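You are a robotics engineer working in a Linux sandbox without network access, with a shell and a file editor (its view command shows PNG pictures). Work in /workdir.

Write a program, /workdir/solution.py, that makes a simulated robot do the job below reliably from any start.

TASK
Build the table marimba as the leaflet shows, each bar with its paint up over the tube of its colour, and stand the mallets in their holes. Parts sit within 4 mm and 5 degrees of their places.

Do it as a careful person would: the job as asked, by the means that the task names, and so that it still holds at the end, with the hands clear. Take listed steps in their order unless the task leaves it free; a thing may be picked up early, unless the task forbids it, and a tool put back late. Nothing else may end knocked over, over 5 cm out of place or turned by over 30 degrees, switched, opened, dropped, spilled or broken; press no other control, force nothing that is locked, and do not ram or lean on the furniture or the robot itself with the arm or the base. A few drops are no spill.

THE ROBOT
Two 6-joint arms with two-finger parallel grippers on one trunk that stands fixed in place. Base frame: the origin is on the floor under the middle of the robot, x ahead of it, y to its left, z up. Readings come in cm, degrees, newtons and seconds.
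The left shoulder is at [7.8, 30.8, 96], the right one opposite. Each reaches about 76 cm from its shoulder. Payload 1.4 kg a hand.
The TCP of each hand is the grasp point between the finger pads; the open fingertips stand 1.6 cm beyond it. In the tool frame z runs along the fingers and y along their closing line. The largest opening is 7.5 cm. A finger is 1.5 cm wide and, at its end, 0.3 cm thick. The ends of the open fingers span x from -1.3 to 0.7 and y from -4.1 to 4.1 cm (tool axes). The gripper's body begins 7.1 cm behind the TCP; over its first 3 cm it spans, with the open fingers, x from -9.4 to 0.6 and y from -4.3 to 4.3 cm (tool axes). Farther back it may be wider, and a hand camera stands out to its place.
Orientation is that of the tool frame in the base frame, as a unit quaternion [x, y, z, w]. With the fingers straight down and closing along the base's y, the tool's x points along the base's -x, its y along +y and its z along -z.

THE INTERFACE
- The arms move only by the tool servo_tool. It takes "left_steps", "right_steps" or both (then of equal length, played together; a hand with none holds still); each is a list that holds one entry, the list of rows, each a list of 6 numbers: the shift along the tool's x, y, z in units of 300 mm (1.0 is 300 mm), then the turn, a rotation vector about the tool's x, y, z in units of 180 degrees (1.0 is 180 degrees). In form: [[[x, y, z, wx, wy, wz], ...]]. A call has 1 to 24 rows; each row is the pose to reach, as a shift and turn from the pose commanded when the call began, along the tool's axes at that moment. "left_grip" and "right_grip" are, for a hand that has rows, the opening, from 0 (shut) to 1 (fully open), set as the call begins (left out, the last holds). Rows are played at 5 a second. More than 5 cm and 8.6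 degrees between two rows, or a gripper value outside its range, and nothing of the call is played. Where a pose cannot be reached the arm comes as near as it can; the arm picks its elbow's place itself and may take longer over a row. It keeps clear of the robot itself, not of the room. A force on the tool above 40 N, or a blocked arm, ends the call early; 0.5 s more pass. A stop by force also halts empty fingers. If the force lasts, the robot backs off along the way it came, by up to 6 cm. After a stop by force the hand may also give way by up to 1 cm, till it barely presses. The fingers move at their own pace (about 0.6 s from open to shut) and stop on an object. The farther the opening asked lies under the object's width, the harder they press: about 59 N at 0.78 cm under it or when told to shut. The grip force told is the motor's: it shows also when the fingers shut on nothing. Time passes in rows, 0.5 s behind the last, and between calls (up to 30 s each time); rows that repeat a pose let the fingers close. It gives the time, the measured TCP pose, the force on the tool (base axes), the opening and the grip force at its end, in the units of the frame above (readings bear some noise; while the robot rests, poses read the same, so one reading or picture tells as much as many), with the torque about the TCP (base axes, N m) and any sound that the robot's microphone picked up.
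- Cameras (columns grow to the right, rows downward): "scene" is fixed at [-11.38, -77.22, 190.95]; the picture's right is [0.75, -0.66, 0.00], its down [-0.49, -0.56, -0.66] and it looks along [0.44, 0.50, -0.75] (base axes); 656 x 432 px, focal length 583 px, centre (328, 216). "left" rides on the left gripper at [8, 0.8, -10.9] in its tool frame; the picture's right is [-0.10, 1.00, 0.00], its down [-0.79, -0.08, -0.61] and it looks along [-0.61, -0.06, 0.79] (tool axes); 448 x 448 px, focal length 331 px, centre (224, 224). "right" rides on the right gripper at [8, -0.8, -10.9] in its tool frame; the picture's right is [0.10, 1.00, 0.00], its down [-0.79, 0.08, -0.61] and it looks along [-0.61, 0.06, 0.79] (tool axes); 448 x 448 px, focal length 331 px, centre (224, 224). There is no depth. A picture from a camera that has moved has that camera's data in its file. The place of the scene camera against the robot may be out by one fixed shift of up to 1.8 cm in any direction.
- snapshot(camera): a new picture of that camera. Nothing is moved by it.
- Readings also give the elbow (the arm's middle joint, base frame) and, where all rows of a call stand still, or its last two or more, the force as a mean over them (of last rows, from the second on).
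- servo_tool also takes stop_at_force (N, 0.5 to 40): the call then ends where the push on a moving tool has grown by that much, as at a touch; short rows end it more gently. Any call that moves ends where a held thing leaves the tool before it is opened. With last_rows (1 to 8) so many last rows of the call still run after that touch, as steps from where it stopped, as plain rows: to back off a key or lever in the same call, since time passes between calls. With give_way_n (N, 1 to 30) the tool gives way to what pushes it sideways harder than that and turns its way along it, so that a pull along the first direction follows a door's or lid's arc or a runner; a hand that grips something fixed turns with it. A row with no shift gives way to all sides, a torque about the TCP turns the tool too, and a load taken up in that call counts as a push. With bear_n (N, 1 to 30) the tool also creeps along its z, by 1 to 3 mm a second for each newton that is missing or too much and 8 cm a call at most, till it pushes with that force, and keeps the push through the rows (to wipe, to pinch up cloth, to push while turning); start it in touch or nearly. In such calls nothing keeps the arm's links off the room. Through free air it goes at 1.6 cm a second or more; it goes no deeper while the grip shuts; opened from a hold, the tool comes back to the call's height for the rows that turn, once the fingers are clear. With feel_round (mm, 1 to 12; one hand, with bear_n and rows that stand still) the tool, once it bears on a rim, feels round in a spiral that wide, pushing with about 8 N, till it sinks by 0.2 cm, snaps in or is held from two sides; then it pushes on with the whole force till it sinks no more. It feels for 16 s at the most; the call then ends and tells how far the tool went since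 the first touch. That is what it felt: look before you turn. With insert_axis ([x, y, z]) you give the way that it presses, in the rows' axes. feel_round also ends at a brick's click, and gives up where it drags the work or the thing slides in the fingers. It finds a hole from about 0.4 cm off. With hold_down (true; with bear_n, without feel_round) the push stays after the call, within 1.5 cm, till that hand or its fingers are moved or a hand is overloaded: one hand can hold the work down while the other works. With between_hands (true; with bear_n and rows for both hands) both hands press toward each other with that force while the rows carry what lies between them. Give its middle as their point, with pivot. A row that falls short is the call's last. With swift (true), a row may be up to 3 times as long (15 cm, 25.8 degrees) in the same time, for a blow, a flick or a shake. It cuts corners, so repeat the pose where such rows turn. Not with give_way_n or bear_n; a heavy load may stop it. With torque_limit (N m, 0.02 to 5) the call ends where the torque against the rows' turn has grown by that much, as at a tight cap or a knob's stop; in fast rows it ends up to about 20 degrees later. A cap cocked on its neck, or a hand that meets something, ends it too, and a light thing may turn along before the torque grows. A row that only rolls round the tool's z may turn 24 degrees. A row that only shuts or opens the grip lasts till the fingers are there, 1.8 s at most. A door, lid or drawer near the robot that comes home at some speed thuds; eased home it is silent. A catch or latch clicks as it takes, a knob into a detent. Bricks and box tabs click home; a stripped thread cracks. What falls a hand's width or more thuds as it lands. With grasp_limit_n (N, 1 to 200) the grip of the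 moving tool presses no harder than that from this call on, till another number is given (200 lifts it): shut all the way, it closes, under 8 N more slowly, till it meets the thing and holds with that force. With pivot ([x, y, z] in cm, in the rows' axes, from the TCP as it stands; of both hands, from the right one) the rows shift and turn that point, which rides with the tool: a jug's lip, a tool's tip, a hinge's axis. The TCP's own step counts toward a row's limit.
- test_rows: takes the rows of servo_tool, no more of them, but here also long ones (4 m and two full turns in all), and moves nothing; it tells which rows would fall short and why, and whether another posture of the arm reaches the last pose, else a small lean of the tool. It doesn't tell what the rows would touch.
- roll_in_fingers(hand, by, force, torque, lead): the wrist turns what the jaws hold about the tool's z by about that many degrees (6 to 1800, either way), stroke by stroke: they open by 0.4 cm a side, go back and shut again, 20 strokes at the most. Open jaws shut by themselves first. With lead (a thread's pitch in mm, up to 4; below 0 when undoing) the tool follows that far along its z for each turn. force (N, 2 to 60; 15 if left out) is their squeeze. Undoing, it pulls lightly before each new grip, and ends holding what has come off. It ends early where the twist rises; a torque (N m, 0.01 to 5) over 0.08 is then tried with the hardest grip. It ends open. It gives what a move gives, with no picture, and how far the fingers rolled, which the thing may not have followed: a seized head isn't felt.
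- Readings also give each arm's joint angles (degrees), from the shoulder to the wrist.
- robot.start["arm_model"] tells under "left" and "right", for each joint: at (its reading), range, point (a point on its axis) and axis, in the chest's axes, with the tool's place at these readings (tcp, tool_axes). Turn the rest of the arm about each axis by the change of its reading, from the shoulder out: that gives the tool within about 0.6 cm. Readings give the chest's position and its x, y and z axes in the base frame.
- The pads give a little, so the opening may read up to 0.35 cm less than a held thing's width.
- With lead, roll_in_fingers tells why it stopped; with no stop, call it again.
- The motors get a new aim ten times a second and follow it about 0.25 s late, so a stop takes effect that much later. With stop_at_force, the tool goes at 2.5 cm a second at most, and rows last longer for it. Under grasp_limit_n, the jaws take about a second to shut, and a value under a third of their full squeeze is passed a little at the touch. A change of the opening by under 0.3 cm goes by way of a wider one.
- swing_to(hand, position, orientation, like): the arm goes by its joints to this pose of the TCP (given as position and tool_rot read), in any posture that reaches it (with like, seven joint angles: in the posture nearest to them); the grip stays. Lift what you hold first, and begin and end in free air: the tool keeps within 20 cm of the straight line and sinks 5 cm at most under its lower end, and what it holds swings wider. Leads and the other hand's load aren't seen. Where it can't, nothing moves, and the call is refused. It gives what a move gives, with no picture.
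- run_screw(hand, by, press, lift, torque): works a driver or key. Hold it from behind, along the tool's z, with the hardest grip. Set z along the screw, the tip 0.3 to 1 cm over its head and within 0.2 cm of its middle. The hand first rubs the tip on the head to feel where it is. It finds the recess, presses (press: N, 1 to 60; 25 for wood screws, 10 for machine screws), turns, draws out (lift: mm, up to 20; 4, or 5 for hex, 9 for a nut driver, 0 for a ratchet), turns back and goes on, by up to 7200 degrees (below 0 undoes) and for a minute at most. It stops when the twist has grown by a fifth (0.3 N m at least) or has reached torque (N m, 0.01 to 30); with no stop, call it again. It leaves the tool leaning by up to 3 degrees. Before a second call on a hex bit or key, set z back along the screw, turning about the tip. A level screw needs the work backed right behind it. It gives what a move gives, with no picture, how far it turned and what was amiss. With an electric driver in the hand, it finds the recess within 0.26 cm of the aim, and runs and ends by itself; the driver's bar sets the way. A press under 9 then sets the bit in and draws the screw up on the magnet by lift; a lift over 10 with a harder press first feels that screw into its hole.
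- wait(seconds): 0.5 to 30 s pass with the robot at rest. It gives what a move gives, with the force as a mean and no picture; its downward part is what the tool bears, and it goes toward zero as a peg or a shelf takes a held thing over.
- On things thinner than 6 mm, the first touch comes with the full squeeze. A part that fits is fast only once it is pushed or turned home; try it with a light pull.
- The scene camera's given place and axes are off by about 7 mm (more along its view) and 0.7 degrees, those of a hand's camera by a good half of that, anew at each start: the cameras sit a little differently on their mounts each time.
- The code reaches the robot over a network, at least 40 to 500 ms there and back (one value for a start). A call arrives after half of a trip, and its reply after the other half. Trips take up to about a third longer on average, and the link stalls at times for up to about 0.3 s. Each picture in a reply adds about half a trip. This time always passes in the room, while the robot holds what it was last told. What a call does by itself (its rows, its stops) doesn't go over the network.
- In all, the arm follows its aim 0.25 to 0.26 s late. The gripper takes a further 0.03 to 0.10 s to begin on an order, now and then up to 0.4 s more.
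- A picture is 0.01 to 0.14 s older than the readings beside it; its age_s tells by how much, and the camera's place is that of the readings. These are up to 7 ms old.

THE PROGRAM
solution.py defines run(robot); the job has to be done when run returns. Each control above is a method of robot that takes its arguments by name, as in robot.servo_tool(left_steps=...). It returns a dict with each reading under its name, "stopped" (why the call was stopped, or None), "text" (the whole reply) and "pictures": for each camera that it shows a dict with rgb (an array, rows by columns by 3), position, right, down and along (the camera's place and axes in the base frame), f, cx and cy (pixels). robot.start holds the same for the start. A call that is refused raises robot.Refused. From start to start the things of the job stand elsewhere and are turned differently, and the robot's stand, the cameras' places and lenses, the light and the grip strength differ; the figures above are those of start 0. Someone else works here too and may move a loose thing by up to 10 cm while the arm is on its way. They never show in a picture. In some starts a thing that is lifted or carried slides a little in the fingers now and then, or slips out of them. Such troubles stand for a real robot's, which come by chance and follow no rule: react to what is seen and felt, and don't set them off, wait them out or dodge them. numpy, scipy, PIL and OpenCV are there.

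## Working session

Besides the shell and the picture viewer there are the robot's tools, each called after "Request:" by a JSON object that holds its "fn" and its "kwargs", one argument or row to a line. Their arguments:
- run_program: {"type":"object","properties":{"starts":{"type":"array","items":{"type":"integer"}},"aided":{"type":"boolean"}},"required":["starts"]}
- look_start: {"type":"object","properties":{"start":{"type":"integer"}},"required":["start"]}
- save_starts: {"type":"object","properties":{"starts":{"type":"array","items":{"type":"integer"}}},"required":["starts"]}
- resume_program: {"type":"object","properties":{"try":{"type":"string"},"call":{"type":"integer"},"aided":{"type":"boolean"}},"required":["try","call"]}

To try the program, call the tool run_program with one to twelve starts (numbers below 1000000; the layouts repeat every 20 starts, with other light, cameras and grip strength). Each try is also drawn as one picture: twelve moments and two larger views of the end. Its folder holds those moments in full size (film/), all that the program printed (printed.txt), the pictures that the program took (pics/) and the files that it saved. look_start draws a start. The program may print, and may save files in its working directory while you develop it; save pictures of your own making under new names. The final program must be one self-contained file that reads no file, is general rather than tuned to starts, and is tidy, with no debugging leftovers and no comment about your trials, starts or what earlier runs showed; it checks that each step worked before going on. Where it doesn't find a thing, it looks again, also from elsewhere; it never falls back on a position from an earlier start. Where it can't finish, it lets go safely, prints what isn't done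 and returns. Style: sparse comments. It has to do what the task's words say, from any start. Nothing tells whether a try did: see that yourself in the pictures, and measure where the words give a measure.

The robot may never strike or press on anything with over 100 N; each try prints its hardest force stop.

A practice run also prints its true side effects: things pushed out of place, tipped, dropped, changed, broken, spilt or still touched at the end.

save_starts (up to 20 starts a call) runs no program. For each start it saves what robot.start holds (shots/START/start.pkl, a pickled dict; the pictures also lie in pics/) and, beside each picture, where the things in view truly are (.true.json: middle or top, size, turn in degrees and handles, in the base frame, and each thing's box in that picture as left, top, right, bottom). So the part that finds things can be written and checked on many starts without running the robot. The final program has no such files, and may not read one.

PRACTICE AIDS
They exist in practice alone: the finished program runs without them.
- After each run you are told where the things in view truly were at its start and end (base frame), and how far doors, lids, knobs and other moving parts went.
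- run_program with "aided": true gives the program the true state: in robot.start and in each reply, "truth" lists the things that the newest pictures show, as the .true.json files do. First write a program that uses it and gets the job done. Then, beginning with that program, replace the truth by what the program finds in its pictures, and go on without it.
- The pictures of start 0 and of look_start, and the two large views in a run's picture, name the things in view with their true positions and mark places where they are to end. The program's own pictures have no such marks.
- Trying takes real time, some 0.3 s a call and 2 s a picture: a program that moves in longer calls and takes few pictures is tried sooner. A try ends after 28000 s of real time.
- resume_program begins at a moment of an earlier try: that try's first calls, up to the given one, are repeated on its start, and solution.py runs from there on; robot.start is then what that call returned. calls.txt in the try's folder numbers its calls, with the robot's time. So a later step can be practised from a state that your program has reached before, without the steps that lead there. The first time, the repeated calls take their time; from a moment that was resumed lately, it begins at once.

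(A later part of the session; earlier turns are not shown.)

```bash
cd /workdir/dev; cat src/a_geo.py src/b_shapes.py
```

```text
"""Builds the table marimba in the leaflet's order: tubes, rails, bars, mallets.

Lengths are in cm and angles in degrees. Poses are 4 x 4 matrices, or stacks of them.
"""
import itertools
from collections import deque, namedtuple
from contextlib import suppress
from functools import partial

import cv2
import numpy as np
from scipy.spatial import ConvexHull
from scipy.spatial.transform import Rotation

X, Y, Z = 0, 1, 2
RAD = np.pi / 180
RANDOM = np.random.default_rng(1)


# ---------------------------------------------------------------- poses

def shift(x=0.0, y=0.0, z=0.0):
    p = np.stack(np.broadcast_arrays(x, y, z), -1)
    T = np.zeros(p.shape[:-1] + (4, 4)) + np.eye(4)
    T[..., :3, 3] = p
    return T


def turn(axis, degrees):
    a, i, j = np.radians(degrees), (axis + 1) % 3, (axis + 2) % 3
    T = np.zeros(np.shape(a) + (4, 4)) + np.eye(4)
    T[..., i, i] = T[..., j, j] = np.cos(a)
    T[..., j, i], T[..., i, j] = np.sin(a), -np.sin(a)
    return T


def pose(rotation, position):
    T = shift(*np.moveaxis(np.asarray(position, float), -1, 0))
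    T[..., :3, :3] = rotation.as_matrix()
    return T


def inv(T):
    return np.linalg.inv(T)


def place(T, points):
    return np.asarray(points, float) @ np.swapaxes(T[..., :3, :3], -1, -2) + (T[..., None, :3, 3] if T.ndim > 2 else T[:3, 3])


def exp(twist):
    return pose(Rotation.from_rotvec(twist[..., 3:] * RAD), twist[..., :3])


def log(T):
    return np.concatenate([T[..., :3, 3], Rotation.from_matrix(T[..., :3, :3]).as_rotvec() / RAD], -1)


def adjoint(T):
    R = T[:3, :3]
    return np.block([[R, np.cross(T[:3, 3], R.T).T * RAD], [np.zeros((3, 3)), R]])


def norm(v):
    return np.linalg.norm(v, axis=-1)


def unit(v):
    return v / np.maximum(norm(v), 1e-9)[..., None]


def yaw_of(T):
    return np.arctan2(T[..., Y, X], T[..., X, X]) / RAD


def lean_of(T):
    return np.arccos(np.clip(T[..., Z, Z], -1, 1)) / RAD


def between(A, B, steps):
    """Poses on the straight way from A to B, at the fractions in steps."""
    return A @ exp(np.outer(steps, log(inv(A) @ B)))


def grid(*axes):
    return [a.ravel() for a in np.meshgrid(*axes, indexing='ij')]


DOWN = turn(Y, 180)


def reaching(heading, tilt):
    """Tool attitude with level jaws, the fingers leaning from straight down toward the heading."""
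    return turn(Z, heading) @ turn(Y, -np.asarray(tilt, float)) @ DOWN


# ---------------------------------------------------------------- arm kinematics

UPPER, FORE, WRIST = 26.4, 25.22, 7.4
TOOL = DOWN @ shift(4.4, 0, 16.63)
JOINT_AXES = (Z, Y, Y, Y, X, Z)
JOINT_LOW = np.array([-100, -40, 0, -74, -88, -118])
JOINT_HIGH = np.array([100, 118, 160, 101, 88, 118])
LINKS = (np.eye(4), shift(x=2), shift(z=UPPER), shift(z=FORE), DOWN @ shift(z=-WRIST), np.eye(4))


def joint_frames(base, q):
    frames, T = [], base
    for k, axis in enumerate(JOINT_AXES):
        T = T @ LINKS[k] @ turn(axis, q[..., k])
        frames.append(T)
    return frames + [T @ TOOL]


def forward(base, q):
    return joint_frames(base, q)[-1]


def inverse(base, T):
    """Joint angles for a tool pose, and the room left to the nearest limit (below 0: out of reach)."""
    W = inv(base) @ T @ inv(TOOL)
    yaw = np.arctan2(W[..., Y, 3], W[..., X, 3]) / RAD
    W = turn(Z, -yaw) @ W
    swing = -np.arcsin(np.clip(W[..., Y, Z], -1, 1)) / RAD
    pitch = np.arctan2(-W[..., X, Z], -W[..., Z, Z]) % (2 * np.pi)
    roll = np.arctan2(W[..., Y, X], W[..., Y, Y]) / RAD
    out, up = W[..., X, 3] - 2 - WRIST * np.sin(pitch), W[..., Z, 3] - WRIST * np.cos(pitch)
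    span = np.hypot(out, up)
    bend = np.arccos(np.clip((span ** 2 - UPPER ** 2 - FORE ** 2) / (2 * UPPER * FORE), -1, 1))
    lift = np.arctan2(out, up) - np.arctan2(FORE * np.sin(bend), UPPER + FORE * np.cos(bend))
    q = np.stack([yaw, lift / RAD, bend / RAD, (pitch - lift - bend) / RAD, swing, roll], -1)
    return q, np.minimum(np.minimum(q - JOINT_LOW, JOINT_HIGH - q)[..., [0, 1, 3, 4, 5]].min(-1),
                         np.minimum(5 * (UPPER + FORE - span), JOINT_HIGH[2] - q[..., 2]))


# ---------------------------------------------------------------- shapes

PAINTS = ('red', 'orange', 'yellow', 'green', 'teal', 'blue', 'purple', 'white')
SLOT_Y = (3.5 - np.arange(8)) * 4.4
FEET, SHELF_TOP, BOARD_TOP, BOARD_Y, DOWEL_TOP = 0.2, 9.49, 11.18, 20.0, 12.45
DOWEL_X = {1: 5.48, -1: 3.46}
TUBE_HEIGHT = (7.8, 6.95, 6.22, 5.86, 5.21, 4.67, 4.16, 3.92)
COLLAR, COLLAR_RADIUS = 1.4, 1.95
RAIL_TOP, FELT_TOP, PIN_TOP, END_PIN, RAIL_HOLE = 1.6, 1.88, 3.9, 15.42, 20.03
BAR_LENGTH = 19 - 0.8 * np.arange(8)
BAR_WIDTH, BAR_TOP = 3.53, 1.16
MALLET_HALF, MALLET_HEAD, MALLET_LEVEL, MALLET_DEPTH = 9.4, 8.1, 2.3, 3.95
FACES = 14


def ring(radius, z, count, x=0.0, y=0.0):
    a = np.arange(count) * 2 * np.pi / count
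    return np.c_[x + radius * np.cos(a), y + radius * np.sin(a), np.full(count, z)]


def corners(x0, x1, y0, y1, z):
    return np.array([[x0, y0, z], [x1, y0, z], [x1, y1, z], [x0, y1, z]], float)


class Solids:
    """Convex bodies, each as its planes and a ball round it."""

    def __init__(self, planes=(), balls=()):
        self.planes, self.balls = np.reshape(planes, (-1, FACES, 4)), np.reshape(balls, (-1, 4))

    @staticmethod
    def hull(points):
        planes = np.unique(ConvexHull(points).equations.round(5), axis=0)
        assert len(planes) <= FACES
        middle = (points.min(0) + points.max(0)) / 2
        return Solids(np.resize(planes, (FACES, 4)), [*middle, norm(points - middle).max()])

    @staticmethod
    def join(many):
        many = [Solids(), *many]
        return Solids(np.concatenate([s.planes for s in many]), np.concatenate([s.balls for s in many]))

    def moved(self, T, grow=0.0):
        return Solids(self.planes @ inv(T) - [0, 0, 0, grow], np.c_[place(T, self.balls[:, :3]), self.balls[:, 3] + grow])

    def free_share(self, points):
        """How much of the way from an eye at the origin to each point is free."""
        centre, radius = self.balls[:, :3], self.balls[:, 3]
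        along, share = unit(points) @ centre.T, np.ones(len(points))
        i, k = np.nonzero(((centre ** 2).sum(1) - along ** 2 < radius ** 2) & (along - radius < norm(points)[:, None]))
        rate = (self.planes[k, :, :3] @ points[i, :, None])[..., 0]
        t = -(self.planes[k, :, 3] + 0.03) / np.where(abs(rate) < 1e-9, 1e-9, rate)
        enter, leave = np.where(rate < 0, t, 0).max(1, initial=0), np.where(rate >= 0, t, 1).min(1, initial=1)
        np.minimum.at(share, i[enter < leave], enter[enter < leave])
        return share

    def hide(self, points):
        return self.free_share(points) < 1

    def surface(self, count):
        """Points spread evenly over the bodies' outside, and the outward direction at each."""
        low, high = (self.balls[:, :3] - self.balls[:, 3:]).min(0), (self.balls[:, :3] + self.balls[:, 3:]).max(0)
        points = np.c_[tuple(grid(*(np.arange(a, b, 0.3) for a, b in zip(low, high))))]
        points = points[abs(self.distance(points[:, None], 0) - 0.15) < 0.15]
        points = points[np.linspace(0, len(points) - 1, count).astype(int)]
        heights = np.moveaxis(self.planes @ np.c_[points, np.ones(count)].T, -1, 0)
        body = heights.max(2).argmin(1)
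        planes = self.planes[body, heights[np.arange(count), body].argmax(1)]
        return points - heights.max(2).min(1)[:, None] * planes[:, :3], planes[:, :3]

    def tops(self, points):
        """The height of the highest body over each point (x, y), or 0."""
        top = np.zeros(len(points))
        for planes, ball in zip(self.planes, self.balls):
            i = np.nonzero(norm(points - ball[:2]) < ball[3])[0]
            rate = np.where(abs(planes[:, Z]) < 1e-6, 1e-6, planes[:, Z])
            z = -(points[i] @ planes[:, :2].T + planes[:, 3]) / rate
            high, low = np.where(rate > 0, z, 99).min(1), np.where(rate < 0, z, -99).max(1)
            top[i] = np.maximum(top[i], high * (high > low))
        return top

    def distance(self, points, radii, most=3.0):
        """The least gap between the bodies and each set of balls in a stack."""
        flat = points.reshape(-1, 3)
        radii = np.broadcast_to(radii, points.shape[:-1]).ravel()
        gap = np.full(len(flat), most)
        low, high = flat.min(0), flat.max(0)
        for planes, ball in zip(self.planes, self.balls):
            if norm(ball[:3] - np.clip(ball[:3], low, high)) < ball[3] + radii.max() + most:
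                i = np.nonzero(((flat - ball[:3]) ** 2).sum(1) < (ball[3] + radii + most) ** 2)[0]
                gap[i] = np.minimum(gap[i], (planes[:, :3] @ flat[i].T + planes[:, 3:]).max(0) - radii[i])
        return gap.reshape(points.shape[:-1]).min(-1)


class Shape:
    """What a thing shows (edges, round outlines, coloured spots), the room that it fills, and its holes or tip (probes)."""

    def __init__(self):
        self.edges, self.rods, self.balls, self.probes = np.zeros((0, 2, 3)), [], [], []
        self.spots, self.colours = np.zeros((0, 3)), np.zeros(0, str)
        self.solids, self.fences, self.skin = Solids(), Solids(), np.zeros((0, 3))
        self.painted = None  # tells which points of its surface have the first of its two colours

    def path(self, points, closed=True, step=0.25):
        points = np.asarray(points, float)
        for a, b in list(zip(points, np.roll(points, -1, 0)))[:None if closed else -1]:
            n = max(1, round(norm(b - a) / step))
            middles = a + np.outer((np.arange(n) + 0.5) / n, b - a)
            self.edges = np.r_[self.edges, np.stack([middles, np.tile((b - a) / n, (n, 1))], 1)]

    def circle(self, radius, z, count=32, x=0.0, y=0.0):
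        self.path(ring(radius / np.cos(np.pi / count), z, count, x, y), step=9)

    def fill(self, points, opaque=True):
        if opaque:
            self.solids = Solids.join([self.solids, Solids.hull(points)])
        self.fences = Solids.join([self.fences, Solids.hull(points)])
        self.skin = np.r_[self.skin, points]

    def prism(self, base, height, step=0.25):
        top = base + [0, 0, height]
        self.fill(np.r_[base, top])
        self.path(base, step=step)
        self.path(top, step=step)
        for a, b in zip(base, top):
            self.path([a, b], False)

    def rod(self, radius, z0, z1, x=0.0, y=0.0, opaque=None):
        count = max(3, round((z1 - z0) / 0.3))
        self.rods += [(x, y, z0 + (z1 - z0) * (k + 0.5) / count, radius, (z1 - z0) / count) for k in range(count)]
        if opaque is not None:
            self.fill(np.r_[ring(radius, z0, 12, x, y), ring(radius, z1, 12, x, y)], opaque)

    def paint(self, colour, points):
        self.spots, self.colours = np.r_[self.spots, points], np.r_[self.colours, [colour] * len(points)]

    def outline(self, eye):
        """Edge points and the step along the edge at each, as seen from the eye."""
        found = [self.edges]
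        if self.rods:
            rods = np.array(self.rods)
            to_eye = (eye - rods[:, :3]) * [1, 1, 0]
            c = np.minimum(rods[:, 3] / norm(to_eye), 1)[:, None]
            for side in (1, -1):
                out = c * unit(to_eye) + side * np.sqrt(1 - c * c) * np.cross([0, 0, 1], unit(to_eye))
                found.append(np.stack([rods[:, :3] + rods[:, 3:4] * out, rods[:, 4:] * [0, 0, side]], 1))
        for centre, radius in self.balls:
            c, to_eye = radius / norm(eye - centre), unit(eye - centre)
            u = unit(np.cross(to_eye, [0.3, 0.5, 0.8]))
            out = ring(radius * np.sqrt(max(1 - c * c, 0)), 0, 32) @ [u, np.cross(to_eye, u), to_eye]
            found.append(np.stack([centre + c * radius * to_eye + out, np.cross(to_eye, out) * np.pi / 16], 1))
        return np.moveaxis(np.concatenate(found), 1, 0)


def frame_shape():
    s = Shape()
    for side, half in ((1, 7.6), (-1, 5.63)):
        s.prism(corners(-half, half, side * 19, side * 21, FEET), BOARD_TOP - FEET, 0.35)
        s.circle(0.55, BOARD_TOP, 16, 0, side * BOARD_Y)
        for x in (DOWEL_X[side], -DOWEL_X[side]):
            s.rod(0.3, BOARD_TOP, DOWEL_TOP - 0.3, x, side * BOARD_Y)
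            s.fill(np.r_[ring(0.35, BOARD_TOP, 4, x, side * BOARD_Y), ring(0.35, DOWEL_TOP, 4, x, side * BOARD_Y)], False)
        s.paint('wood', [[-half, side * BOARD_Y, z] for z in (2, 5, 8, 10)])
    s.prism(corners(-2.8, 2.8, -19, 19, SHELF_TOP - 0.96), 0.96, 0.5)
    s.prism(corners(-4.96, 4.96, -19, 19, FEET), 1.35, 0.6)
    front = np.array([[1, 0, 0, 0], [-0.05, 1, 0, 0], [0, 0, 1, 0], [-6.36, 0, 0, 1]]).T
    s.prism(place(front, corners(0, 0.95, -19, 19, 7.39)), 3.06, 0.5)
    for k, y in enumerate(SLOT_Y):
        s.circle(1.725 - 0.048 * k, SHELF_TOP, 32, 0, y)
        diamond = np.array([[0, 1.58, 0], [0, 0, 1.03], [0, -1.58, 0], [0, 0, -1.03]])
        s.path(place(front, diamond + [0, y, 8.79]), step=0.35)
        s.paint(PAINTS[k], place(front, diamond * 0.35 + [0, y, 8.79]))
        s.paint('wood', [[-3.5, y, FEET + 1.35]])
    return s


def tube_shape(k):
    s, top = Shape(), TUBE_HEIGHT[k]
    for radius, z in ((COLLAR_RADIUS, top), (1.375 - 0.05 * k, top), (COLLAR_RADIUS, top - COLLAR), (1.57 - 0.05 * k, 0)):
        s.circle(radius, z)
    s.probes.append([0, 0, 0])
    s.rod(COLLAR_RADIUS, top - COLLAR, top, opaque=True)
    s.rod(1.69 - 0.05 * k, 0.2, top - COLLAR, opaque=True)
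    s.paint(PAINTS[k], np.r_[ring(1.65 - 0.025 * k, top, 10), ring(COLLAR_RADIUS, top - 0.6, 10)])
    s.paint('bamboo', np.r_[ring(1.69 - 0.05 * k, (top - COLLAR) / 2, 6), ring(1.69 - 0.05 * k, 0.7, 6), ring(0.8, 0, 3), [[0, 0, top]]])
    s.painted = lambda x, y, z: (z > top - COLLAR - 0.01) & (np.hypot(x, y) > 1.3 - 0.05 * k)
    return s


def rail_shape(sides=(1, -1)):
    s, reach = Shape(), np.array([-(-1 in sides), 1 in sides])
    s.prism(corners(-0.7, 0.7, *21.3 * reach, 0), RAIL_TOP, 0.4)
    s.prism(corners(-0.5, 0.5, *18 * reach, RAIL_TOP), FELT_TOP - RAIL_TOP, 0.5)
    for side in sides:
        s.circle(0.33, RAIL_TOP, 12, 0, side * RAIL_HOLE)
        s.paint('wood', [[x, side * y, RAIL_TOP] for x in (-0.45, 0.45) for y in (18.6, 19.3, 20.8)])
        s.probes.append([0, side * RAIL_HOLE, 0])
        for y in side * SLOT_Y[:4] * END_PIN / SLOT_Y[0]:
            s.rod(0.15, FELT_TOP, PIN_TOP - 0.2, 0, y)
            s.fill(np.r_[ring(0.2, FELT_TOP, 4, 0, y), ring(0.2, PIN_TOP, 4, 0, y)], False)
            s.paint('felt', [[0, y - 1.4, FELT_TOP], [0, y + 1.4, FELT_TOP]])
    s.painted = lambda x, y, z: z < RAIL_TOP + 0.01
    return s


def bar_shape(k):
    s, half, w = Shape(), BAR_LENGTH[k] / 2, BAR_WIDTH / 2
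    s.prism(corners(-half, half, -w, w, 0), BAR_TOP)
    for side in (1, -1):
        s.path([[side * (half - 2.4), -w, BAR_TOP], [side * (half - 2.4), w, BAR_TOP]], False)
        for z in (0, BAR_TOP):
            s.circle(0.28, z, 10, side * 0.556 * half)
        s.probes.append([side * 0.556 * half, 0, 0])
        s.paint(PAINTS[k], corners(side * (half - 1.8), side * (half - 0.6), -1.1, 1.1, BAR_TOP))
        s.paint('rosewood', np.r_[corners(side * (half - 3.1), side * 1.5, -1.1, 1.1, BAR_TOP),
                                  corners(side * (half - 0.8), side * 2.5, -1.1, 1.1, 0)])
    s.painted = lambda x, y, z: (abs(x) > half - 2.4) & (z > BAR_TOP - 0.01)
    return s


def mallet_shape():
    s = Shape()
    s.rod(0.5, 0.4 - MALLET_HALF, MALLET_HEAD - 1.2, opaque=True)
    s.probes.append([0, 0, -MALLET_HALF])
    s.balls = [(np.array([0, 0, MALLET_HEAD]), 1.25), (np.array([0, 0, 0.5 - MALLET_HALF]), 0.5)]
    s.fill(np.array([p for a in (0.55, -0.55) for b in (1.1, -1.1) for p in itertools.permutations((0, a, b))]) + [0, 0, MALLET_HEAD])
    s.paint('rubber', np.r_[ring(1.2, MALLET_HEAD, 8), ring(0.85, MALLET_HEAD + 0.85, 6), ring(0.85, MALLET_HEAD - 0.85, 6)])
    s.paint('beech', np.concatenate([ring(0.5, z, 4) for z in (-8.5, -7, -3, 0, 3, 6.3)]))
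    s.painted = lambda x, y, z: z > MALLET_HEAD - 1.2
    return s


def rest_shape():
    s = Shape()
    s.prism(corners(-6.9, 6.9, -1.6, 1.6, 0), 0.4)
    for x, y in itertools.product((-5.5, 5.5), (-1.05, 1.05)):
        s.prism(corners(x - 0.5, x + 0.5, y - 0.5, y + 0.5, 0.4), 2.2)
    s.paint('beech', np.r_[corners(-5.5, 5.5, -1.05, 1.05, 2.6), corners(-3, 3, -1.2, 1.2, 0.4)])
    return s


FINGER = np.array([[0.84, 2.27, -5.5], [0.57, 0.75, -1.15], [0.55, 0.27, 1.6], [0.47, 0.02, 1.6], [-0.55, 0.02, 1.6],
                   [-1.68, 0.01, 0.37], [-3.1, 0.1, -1.33], [-6.1, 0.09, -3.83],
                   [0.6, 0.2, -5.5], [-7.5, 0.1, -5.5], [-7.5, 2.2, -5.5], [-0.55, 0.25, 1.6]])


def finger_shape(opening):
    s = Shape()
    for side in (1, -1):
        f = (FINGER + [0, opening / 2, 0]) * [1, side, 1]
        s.fill(f[[1, 2, 3, 4, 5, 6, 8, 11]])
        s.fill(f[[0, 1, 6, 7, 8, 9, 10]])
        s.path(f[:8], False, 0.12)
    s.fill(np.r_[corners(-9.4, 0.9, -4.6, 4.6, -5.6), corners(-9.4, 0.9, -4.6, 4.6, -13)])
    return s
```

```bash
cd /workdir/dev; cat src/c_view.py src/d_belief.py src/e_arm.py
```

```text
# ---------------------------------------------------------------- pictures

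# hue and its spread; the range of saturation; the range of saturation plus brightness against the table (logarithms)
COLOURS = {
    'red': (4, 11, 0.3, 9, 0.5, 9), 'orange': (33, 8, 0.4, 9, 0.85, 9), 'yellow': (55, 8, 0.45, 9, 0.85, 9),
    'green': (145, 20, 0.25, 9, 0.1, 9), 'teal': (180, 11, 0.35, 9, 0.3, 9), 'blue': (207, 11, 0.3, 9, 0, 9),
    'purple': (275, 24, 0.22, 9, -0.2, 9), 'white': (0, 999, -1, 0.3, 0.38, 9), 'felt': (138, 20, 0.18, 9, -0.6, 0.6),
    'wood': (25, 11, 0.22, 0.9, -0.2, 0.95), 'rosewood': (-5, 25, 0.03, 0.5, -0.5, 0.7), 'bamboo': (49, 10, 0.22, 0.9, -1.5, 1.5),
    'beech': (42, 8, 0.22, 0.7, 0.1, 1.1), 'rubber': (0, 999, -1, 0.28, -9, -0.15),
}

Fit = namedtuple('Fit', 'twist doubt length edges spots colour paint surprise')


def strength(change):
    grey = change.mean(-1)
    return np.sqrt(grey ** 2 + 4 * ((change - grey[..., None]) ** 2).mean(-1))


class View:
    """One picture, with the maps of edges and colours that shapes are matched against."""

    def __init__(self, picture):
        self.f, self.centre = picture['f'], np.array([picture['cx'], picture['cy']]) - 0.5
        self.image = cv2.GaussianBlur(picture['rgb'].astype(np.float32) + 20, (0, 0), 0.6)
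        self.size = np.array(self.image.shape[1::-1])
        self.free = np.ones(self.image.shape[:2], np.uint8)
        self.tint, self.maps = np.zeros(3, np.float32), {}

    def project(self, points):
        return points[..., :2] / np.maximum(points[..., 2:], 0.5) * self.f + self.centre

    def rays(self, pixels):
        return np.c_[(pixels - self.centre) / self.f, np.ones(len(pixels))]

    def shows(self, points, border=4):
        pixels = self.project(points)
        return (points[..., Z] > 2) & (pixels > border).all(-1) & (pixels < self.size - 1 - border).all(-1)

    def index(self, points):
        x, y = np.moveaxis(np.clip(self.project(points) + 0.5, 0, self.size - 1).astype(int), -1, 0)
        return y, x

    def cover(self, points):
        cv2.fillConvexPoly(self.free, cv2.convexHull(self.project(points).astype(np.int32)), 0)

    def neutral(self, chart):
        chart = chart * self.free
        chart[..., [0, -1], :] = chart[..., [0, -1]] = 0
        return chart

    def colour(self, name, grow=0):
        """From -1 to 1: how much each pixel, or the best one near it, looks like the colour."""
        if grow:
            if (name, grow) not in self.maps:
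                self.maps[name, grow] = cv2.dilate(cv2.erode(self.colour(name), np.ones((2, 2))), np.ones((2 * grow + 2,) * 2))
            return self.maps[name, grow]
        if 'hue' not in self.maps:
            r, g, b = cv2.split(np.log(self.image) - self.tint)
            u, v = r - (g + b) / 2, (g - b) * 0.866
            self.maps['hue'] = np.arctan2(v, u) / RAD, np.hypot(u, v), np.hypot(u, v) + np.maximum(np.maximum(r, g), b)
        if name not in self.maps:
            (hue, sat, glow), (mean, spread, s0, s1, l0, l1) = self.maps['hue'], COLOURS[name]
            room = np.minimum(2 * (1.25 - abs((hue - mean + 180) % 360 - 180) / spread), np.minimum(glow - l0, l1 - glow) / 0.12)
            self.maps[name] = self.neutral(np.clip(np.minimum(room, np.minimum(sat - s0, s1 - sat) / 0.07), -1, 1).astype(np.float32))
        return self.maps[name]

    def ridges(self, blur):
        """Edges in eight directions, smeared, less their surroundings."""
        if 'edges' not in self.maps:
            r, g, b = cv2.split(np.log(self.image))
            slopes = [(cv2.Sobel(c, -1, 1, 0) / 8, cv2.Sobel(c, -1, 0, 1) / 8) for c in ((r + g + b) / 3, (r - b) * 0.8, (r + b - 2 * g) * 0.5)]
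            xx, xy, yy = (sum(s[i] * s[j] for s in slopes) for i, j in ((0, 0), (0, 1), (1, 1)))
            across = [np.sqrt(abs(xx * c * c + xy * (2 * c * s) + yy * s * s)) for c, s, _ in ring(1, 0, 16)[:8].tolist()]
            self.maps['edges'] = [np.clip((across[k] - 1.2 * across[k - 4]) / 0.06, 0, 1) * self.free for k in range(8)]
        if blur not in self.maps:
            wide = [cv2.GaussianBlur(cv2.dilate(e, np.ones((2 * blur + 1,) * 2)), (0, 0), blur) for e in self.maps['edges']]
            self.maps[blur] = self.neutral(np.array([w - 0.7 * cv2.blur(w, (14 * blur + 1,) * 2) for w in wide]))
        return self.maps[blur]

    def edges(self, shape, T, others):
        """The shape's edge points in sight: places on it, pixels, normals in the picture, weights."""
        points, steps = shape.outline(inv(T)[:3, 3])
        seen = place(T, points)
        i = np.nonzero(self.shows(seen))[0]
        i = i[~Solids.join([others, shape.solids.moved(T)]).hide(seen[i])]
        pixels = self.project(seen[i])
        along = (self.project(place(T, points[i] + steps[i] / 100)) - pixels) * 100
        return points[i], pixels, unit(along[:, ::-1] * [1, -1]), np.minimum(norm(along) / 4, 1)

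    def spots(self, shape, T, others):
        seen = place(T, shape.spots)
        i = np.nonzero(self.shows(seen))[0]
        return i[~Solids.join([others, shape.solids.moved(T)]).hide(seen[i])]

    def colour_score(self, shape, spots, poses, grow=0):
        """The sum of the spots' likeness to their colours, for each pose."""
        score = np.zeros(len(poses))
        for name in set(shape.colours[spots]):
            score += self.colour(name, grow)[self.index(place(poses, shape.spots[spots][shape.colours[spots] == name]))].sum(1)
        return score

    def match(self, pixels, normals, reach):
        """The way along each normal to the likeliest edge, and that edge's strength."""
        k = np.arange(-reach - 0.5, reach + 0.6, 0.5)
        line = pixels[:, None] + k[:, None] * normals[:, None]
        strip = sum(cv2.remap(self.image, (line + side * normals[:, None, ::-1] * [1, -1]).astype(np.float32), None,
                              cv2.INTER_LINEAR, borderMode=cv2.BORDER_REPLICATE) for side in (-1.2, 0, 1.2))
        g, k = strength((strip[:, 2:] - strip[:, :-2]) / strip.mean(1, keepdims=True)), k[1:-1]
        peaks = np.where((g[:, 1:-1] >= g[:, 2:]) & (g[:, 1:-1] > g[:, :-2]), g[:, 1:-1], 0)
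        j = 1 + (np.minimum(peaks, 0.15 + 0.2 * peaks) * np.exp(-(k[1:-1] / reach) ** 2)).argmax(1)
        i = np.arange(len(pixels))
        left, middle, right = g[i, j - 1], g[i, j], g[i, j + 1]
        return k[j] + np.clip((left - right) / np.minimum(left - 2 * middle + right, -1e-6), -1, 1) / 4, peaks[i, j - 1]

    def slopes(self, T, points, normals):
        """How far each edge point moves along its normal for a small twist of the pose."""
        seen = place(T, points)
        pull = np.c_[normals, -(normals * seen[:, :2]).sum(1) / seen[:, Z]] * self.f / seen[:, 2:] @ T[:3, :3]
        return np.c_[pull, np.cross(points, pull) * RAD]

    def search(self, shape, T, doubt, others, seeded):
        """The twist of the pose, within the doubt, that lays the shape best on the edges and colours."""
        points, _, normals, weights = self.edges(shape, T, others)
        if weights.sum() < 8:
            return np.zeros(6)
        slopes = self.slopes(T, points, normals) * np.sqrt(weights / weights.sum())[:, None]
        root = np.linalg.cholesky(np.linalg.inv(np.linalg.inv(doubt) + seeded * slopes.T @ slopes / 12))
        reach = np.linalg.norm(slopes @ root)
        i = np.searchsorted(np.cumsum(weights), (np.arange(140) + 0.5) / 140 * weights.sum())
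        points, ways = points[i], np.round(np.arctan2(normals[i, 1], normals[i, 0]) / np.pi * 8).astype(int) % 8
        spots = self.spots(shape, T, others)
        best, scale, count = np.zeros((1, 6)), 1.0, 1200 if reach > 5 else 360
        while reach * scale > 0.7:
            tries = np.r_[best, np.repeat(best, count // len(best), 0) + RANDOM.normal(size=(count, 6)) * scale * 1.2]
            poses = T @ exp(tries @ root.T)
            score = 60 * self.ridges(3 if reach * scale > 5 else 1)[(ways, *self.index(place(poses, points)))].mean(1)
            score += self.colour_score(shape, spots, poses) * min(1, 16 / max(len(spots), 1)) - (tries ** 2).sum(1) / 2
            best, scale, count = tries[np.argsort(-score)[:20]], scale * 0.55, 360
        return root @ best[0]

    def fit(self, shape, T, doubt, others, seeded=False):
        """Fits the shape near the pose; None if too little of it is in sight."""
        twist, trust = self.search(shape, T, doubt, others, seeded), np.linalg.inv(doubt)
        for reach in (4, 3, 2):
            now = T @ exp(twist)
            points, pixels, normals, weights = self.edges(shape, now, others)
            if weights.sum() < 8:
                return None
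            gaps, peaks = self.match(pixels, normals, reach)
            slopes, step = self.slopes(now, points, normals), np.zeros(6)
            for _ in range(5):
                w = weights * np.minimum(peaks / 0.1, 1) / (1 + ((gaps - slopes @ step) * 3 / reach) ** 2) ** 2
                known = slopes.T @ (slopes * w[:, None]) + trust
                step = np.linalg.solve(known, slopes.T @ (w * gaps) - trust @ twist)
            twist = log(exp(twist) @ exp(step))
        hits = weights * np.minimum(peaks / 0.08, 1) * (abs(gaps - slopes @ step) < 0.8)
        spots = self.spots(shape, now, others)
        likeness = [self.colour_score(shape, s, now[None])[0] / max(len(s), 2) for s in (spots, spots[shape.colours[spots] == shape.colours[:1]])]
        return Fit(twist, np.linalg.inv(known), weights.sum(), hits.sum() / weights.sum(), len(spots), *likeness, twist @ trust @ twist)

# ---------------------------------------------------------------- what is where

class Belief:
    """A Kalman filter over the errors of the arms, the cameras and the things."""

    def __init__(self):
        self.nodes, self.P = [], np.zeros((0, 0))

    def add(self, node):
        self.nodes.append(node)
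        self.P = np.pad(self.P, (0, 6))
        return slice(len(self.P) - 6, len(self.P))

    def fade(self, slot, keep, noise):
        self.P[slot] *= keep
        self.P[:, slot] *= keep
        self.P[slot, slot] += noise

    def link(self, thing, camera):
        """How the errors bear on the thing's pose as the camera sees it, and the doubt about that pose."""
        A = adjoint(inv(thing.world())) @ (thing.jacobian() - camera.jacobian())
        return A, A @ self.P @ A.T + spread(0.02, 0.12)

    def learn(self, A, doubt, fit):
        gain = self.P @ A.T @ np.linalg.inv(doubt)
        self.P = self.P - gain @ (doubt - fit.doubt) @ gain.T
        self.P = (self.P + self.P.T) / 2
        change = gain @ fit.twist
        for node in self.nodes:
            node.correct(change[node.slot])


def spread(move, rotate):
    return np.diag(np.r_[np.broadcast_to(move, 3), np.broadcast_to(rotate, 3)] ** 2.0)


class Node:
    """A pose that rides on another one."""

    def __init__(self, belief, parent, T, noise):
        self.belief, self.slot = belief, belief.add(self)
        self.attach(parent, T, noise)

    def attach(self, parent, T, noise):
        self.parent, self.T = parent, T
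        self.belief.fade(self.slot, 0, noise)

    def loosen(self, noise):
        self.belief.fade(self.slot, 1, noise)

    def world(self):
        return self.parent.world() @ self.T if self.parent else self.T

    def jacobian(self):
        J = self.parent.jacobian() if self.parent else np.zeros((6, len(self.belief.P)))
        J[:, self.slot] = adjoint(self.world())
        return J

    def correct(self, change):
        self.T = self.T @ exp(change)


class Joints:
    """The tool's pose by the joint readings, their unknown offsets and the play of the first joint."""
    PLAY = 0.17

    def __init__(self, belief, base, q):
        self.belief, self.slot, self.base, self.q = belief, belief.add(self), base, q
        self.offset, self.play = np.zeros(6), 0.0
        belief.fade(self.slot, 0, np.diag([0.7, 0.8, 1.0, 2.5, 2.5, 2.5]) ** 2)

    def move(self, q):
        self.play = np.clip(self.play - (q[0] - self.q[0]), -self.PLAY, self.PLAY)
        self.q = q

    def true(self):
        return self.q + self.offset + [self.play, 0, 0, 0, 0, 0]

    def world(self):
        return forward(self.base, self.true())

    def jacobian(self):
        J = np.zeros((6, len(self.belief.P)))
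        J[:, self.slot] = np.array([adjoint(T)[:, 3 + a] for T, a in zip(joint_frames(self.base, self.true()), JOINT_AXES)]).T
        return J

    def correct(self, change):
        self.offset = self.offset + change


class Thing(Node):
    def __init__(self, belief, kind, number, shape):
        super().__init__(belief, None, np.eye(4), 0)
        self.kind, self.number, self.shape = kind, number, shape
        self.name = f'{PAINTS[number]} {kind}' if kind in ('tube', 'bar') else kind
        self.found, self.fallen, self.hidden, self.match = False, False, False, 0.0

    def level_doubt(self, move, rotate, T):
        """Doubts that are given along the parent's axes, in the thing's own at a pose."""
        axes = np.kron(np.eye(2), T[:3, :3]) * [1, 1, 1, 1, 1, self.kind not in ('tube', 'mallet')]
        return axes.T @ spread(move, rotate) @ axes + spread(0, 0.01)

    def set_on(self, parent, T, move, rotate):
        self.found = True
        self.attach(parent, T, self.level_doubt(move, rotate, T))

    def slide(self, move, rotate):
        """It may have slid in the fingers that hold it."""
        A = adjoint(inv(self.T))
        self.loosen(A @ spread(move, rotate) @ A.T)

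    def nudge(self, move, rotate):
        """It may have slid on what it stands on."""
        self.loosen(self.level_doubt((move, move, 0), (0, 0, rotate), self.T))

# ---------------------------------------------------------------- arms

FULL_OPENING = 7.5
MOUNT_TURN = {1: (-28.47, -31.36, 91.82), -1: (-30.58, -27.7, 81.12)}
DRAG = np.array([0.28, 1.0, 0.47, 0.45, 0.36, 0.32])  # joint friction: how far each joint trails its command
STIFFNESS = np.array([140, 140, 140, 17.5, 17.5, 17.5])  # N cm for each degree
SAG = np.array([0, 0.1, 0.2, 0, 0, 0])
PART_WEIGHT = 0.35


def camera_pose(picture):
    return pose(Rotation.from_matrix(np.c_[picture['right'], picture['down'], picture['along']]), picture['position'])


def tool_pose(reply, name):
    return pose(Rotation.from_quat(reply[name + '_tool_rot']), reply[name + '_position'])


def camera_mount(side):
    return exp(np.r_[8, 0.8 * side, -10.9, MOUNT_TURN[side]])


def hand_balls(opening, side):
    """Balls (x, y, z, radius) that fill the hand, in the tool's frame."""
    edges = [(0, 1, 4), (1, 2, 5), (3, 8, 8), (4, 5, 3), (5, 7, 5), (11, 10, 6), (0, 10, 4)]
    finger = np.concatenate([np.linspace(FINGER[a], FINGER[b], n) for a, b, n in edges]) + [0, opening / 2, 0]
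    body = np.c_[tuple(grid([-0.9, -4.4, -7.9], [-2.9, 0, 2.9], [-7.8, -11]))]
    camera = place(camera_mount(side), np.c_[tuple(grid([-1.4, 0, 1.4], [-1.4, 1.4], [-0.6, -1.7]))])
    parts = ((np.r_[finger, finger * [1, -1, 1]], 0), (body, 1.9), (camera, 1.2),
             ([[5.5, 0.4 * side, -12], [2.5, 0, -12]], 1.5), ([[-4.4, 0, -15.5]], 4.2))
    return np.concatenate([np.c_[points, np.full(len(points), radius)] for points, radius in parts])


class Arm:
    def __init__(self, belief, start, name):
        self.name, self.side = name, 1 if name == 'left' else -1
        self.base = shift(6, 30 * self.side, 96)
        self.command = tool_pose(start, name)
        self.mount = camera_mount(self.side)
        self.joints = Joints(belief, self.base, inverse(self.base, self.command)[0])
        self.hand = Node(belief, self.joints, np.eye(4), spread(0.2, 0.3))
        self.camera = Node(belief, self.hand, self.mount, spread(0.4, 0.3))
        self.held, self.fingers_seen, self.lead, self.gain = None, 0, np.zeros(6), 0.3
        self.read(start)

    def read(self, reply):
        self.opening = reply[self.name + '_width']
        self.moved_to(tool_pose(reply, self.name))

    def moved_to(self, reading):
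        """Takes a new reading. What the offsets don't explain is known less well the farther the arm went."""
        q = inverse(self.base, reading)[0]
        way = abs(q - self.joints.q).max()
        keep = np.exp(-way / 30 - min(way, 0.5) / 25)
        self.joints.move(q)
        self.hand.T = exp(keep * log(self.hand.T))
        self.hand.belief.fade(self.hand.slot, keep, (1 - keep ** 2) * spread(0.2, 0.3))

    def pose(self):
        return self.hand.world()

    def solve(self, T):
        """True joint angles for true hand poses, and the room to the limits of the motors."""
        q, room = inverse(self.base, T @ inv(self.hand.T))
        motor = q - self.joints.offset
        room = np.minimum(room, np.minimum(motor - JOINT_LOW, JOINT_HIGH - motor)[..., [0, 1, 3, 4, 5]].min(-1))
        return q, room

    def at(self, q):
        return forward(self.base, q) @ self.hand.T

    def balls(self, T, opening=None):
        """Centres and radii of the balls that fill the arm at a stack of hand poses."""
        hand = hand_balls(self.opening if opening is None else opening, self.side)
        frames = joint_frames(self.base, self.solve(T)[0])
        elbow, wrist, swivel = (frames[k][..., :3, 3] for k in (2, 3, 4))
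        links = [swivel, (swivel + wrist) / 2] + [wrist + (elbow - wrist) * t for t in np.linspace(0, 1, 6)]
        motor = place(frames[4], [[6.2, 0, 0]])
        return np.concatenate([place(T, hand[:, :3]), motor, np.stack(links, -2)], -2), np.r_[hand[:, 3], 3.5, [4.2] * len(links)]

    def trim(self, q):
        """Rows are relative: a steady miss of the aim means that the robot's command differs from the one noted here."""
        miss = log(inv(forward(self.base, q)) @ self.joints.world())
        self.command = self.command @ exp(self.gain * np.clip(miss, -1.5, 1.5))
        self.gain = max(0.6 * self.gain, 0.2)

    def strain(self, q, push):
        """How far the joints' commands must lie beyond the joints for the fingertips to push with a force."""
        *frames, tool = joint_frames(self.base, q)
        tip = place(tool, [0, 0, 1.6])
        return np.array([np.cross(tip - T[:3, 3], push) @ T[:3, axis] for T, axis in zip(frames, JOINT_AXES)]) / STIFFNESS

    def commands(self, path, push):
        """Tool poses to command for a path of true joint angles. Each joint's command leads it by its friction."""
        way, true, play = [], self.joints.true(), np.array([self.joints.play, 0, 0, 0, 0, 0])
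        push = np.add(push, [0, 0, PART_WEIGHT if self.held else 0])
        for q in path:
            going = abs(q - true) > 0.04
            self.lead, true = np.where(going, np.sign(q - true), self.lead), np.where(going, q, true)
            play[0] = -Joints.PLAY * self.lead[0] if going[0] else play[0]
            way.append(true - self.joints.offset - play - SAG + self.lead * DRAG + self.strain(q, push))
        return forward(self.base, np.maximum(way + way[-1:], np.where(np.arange(6) == 2, 4, -999)))
```

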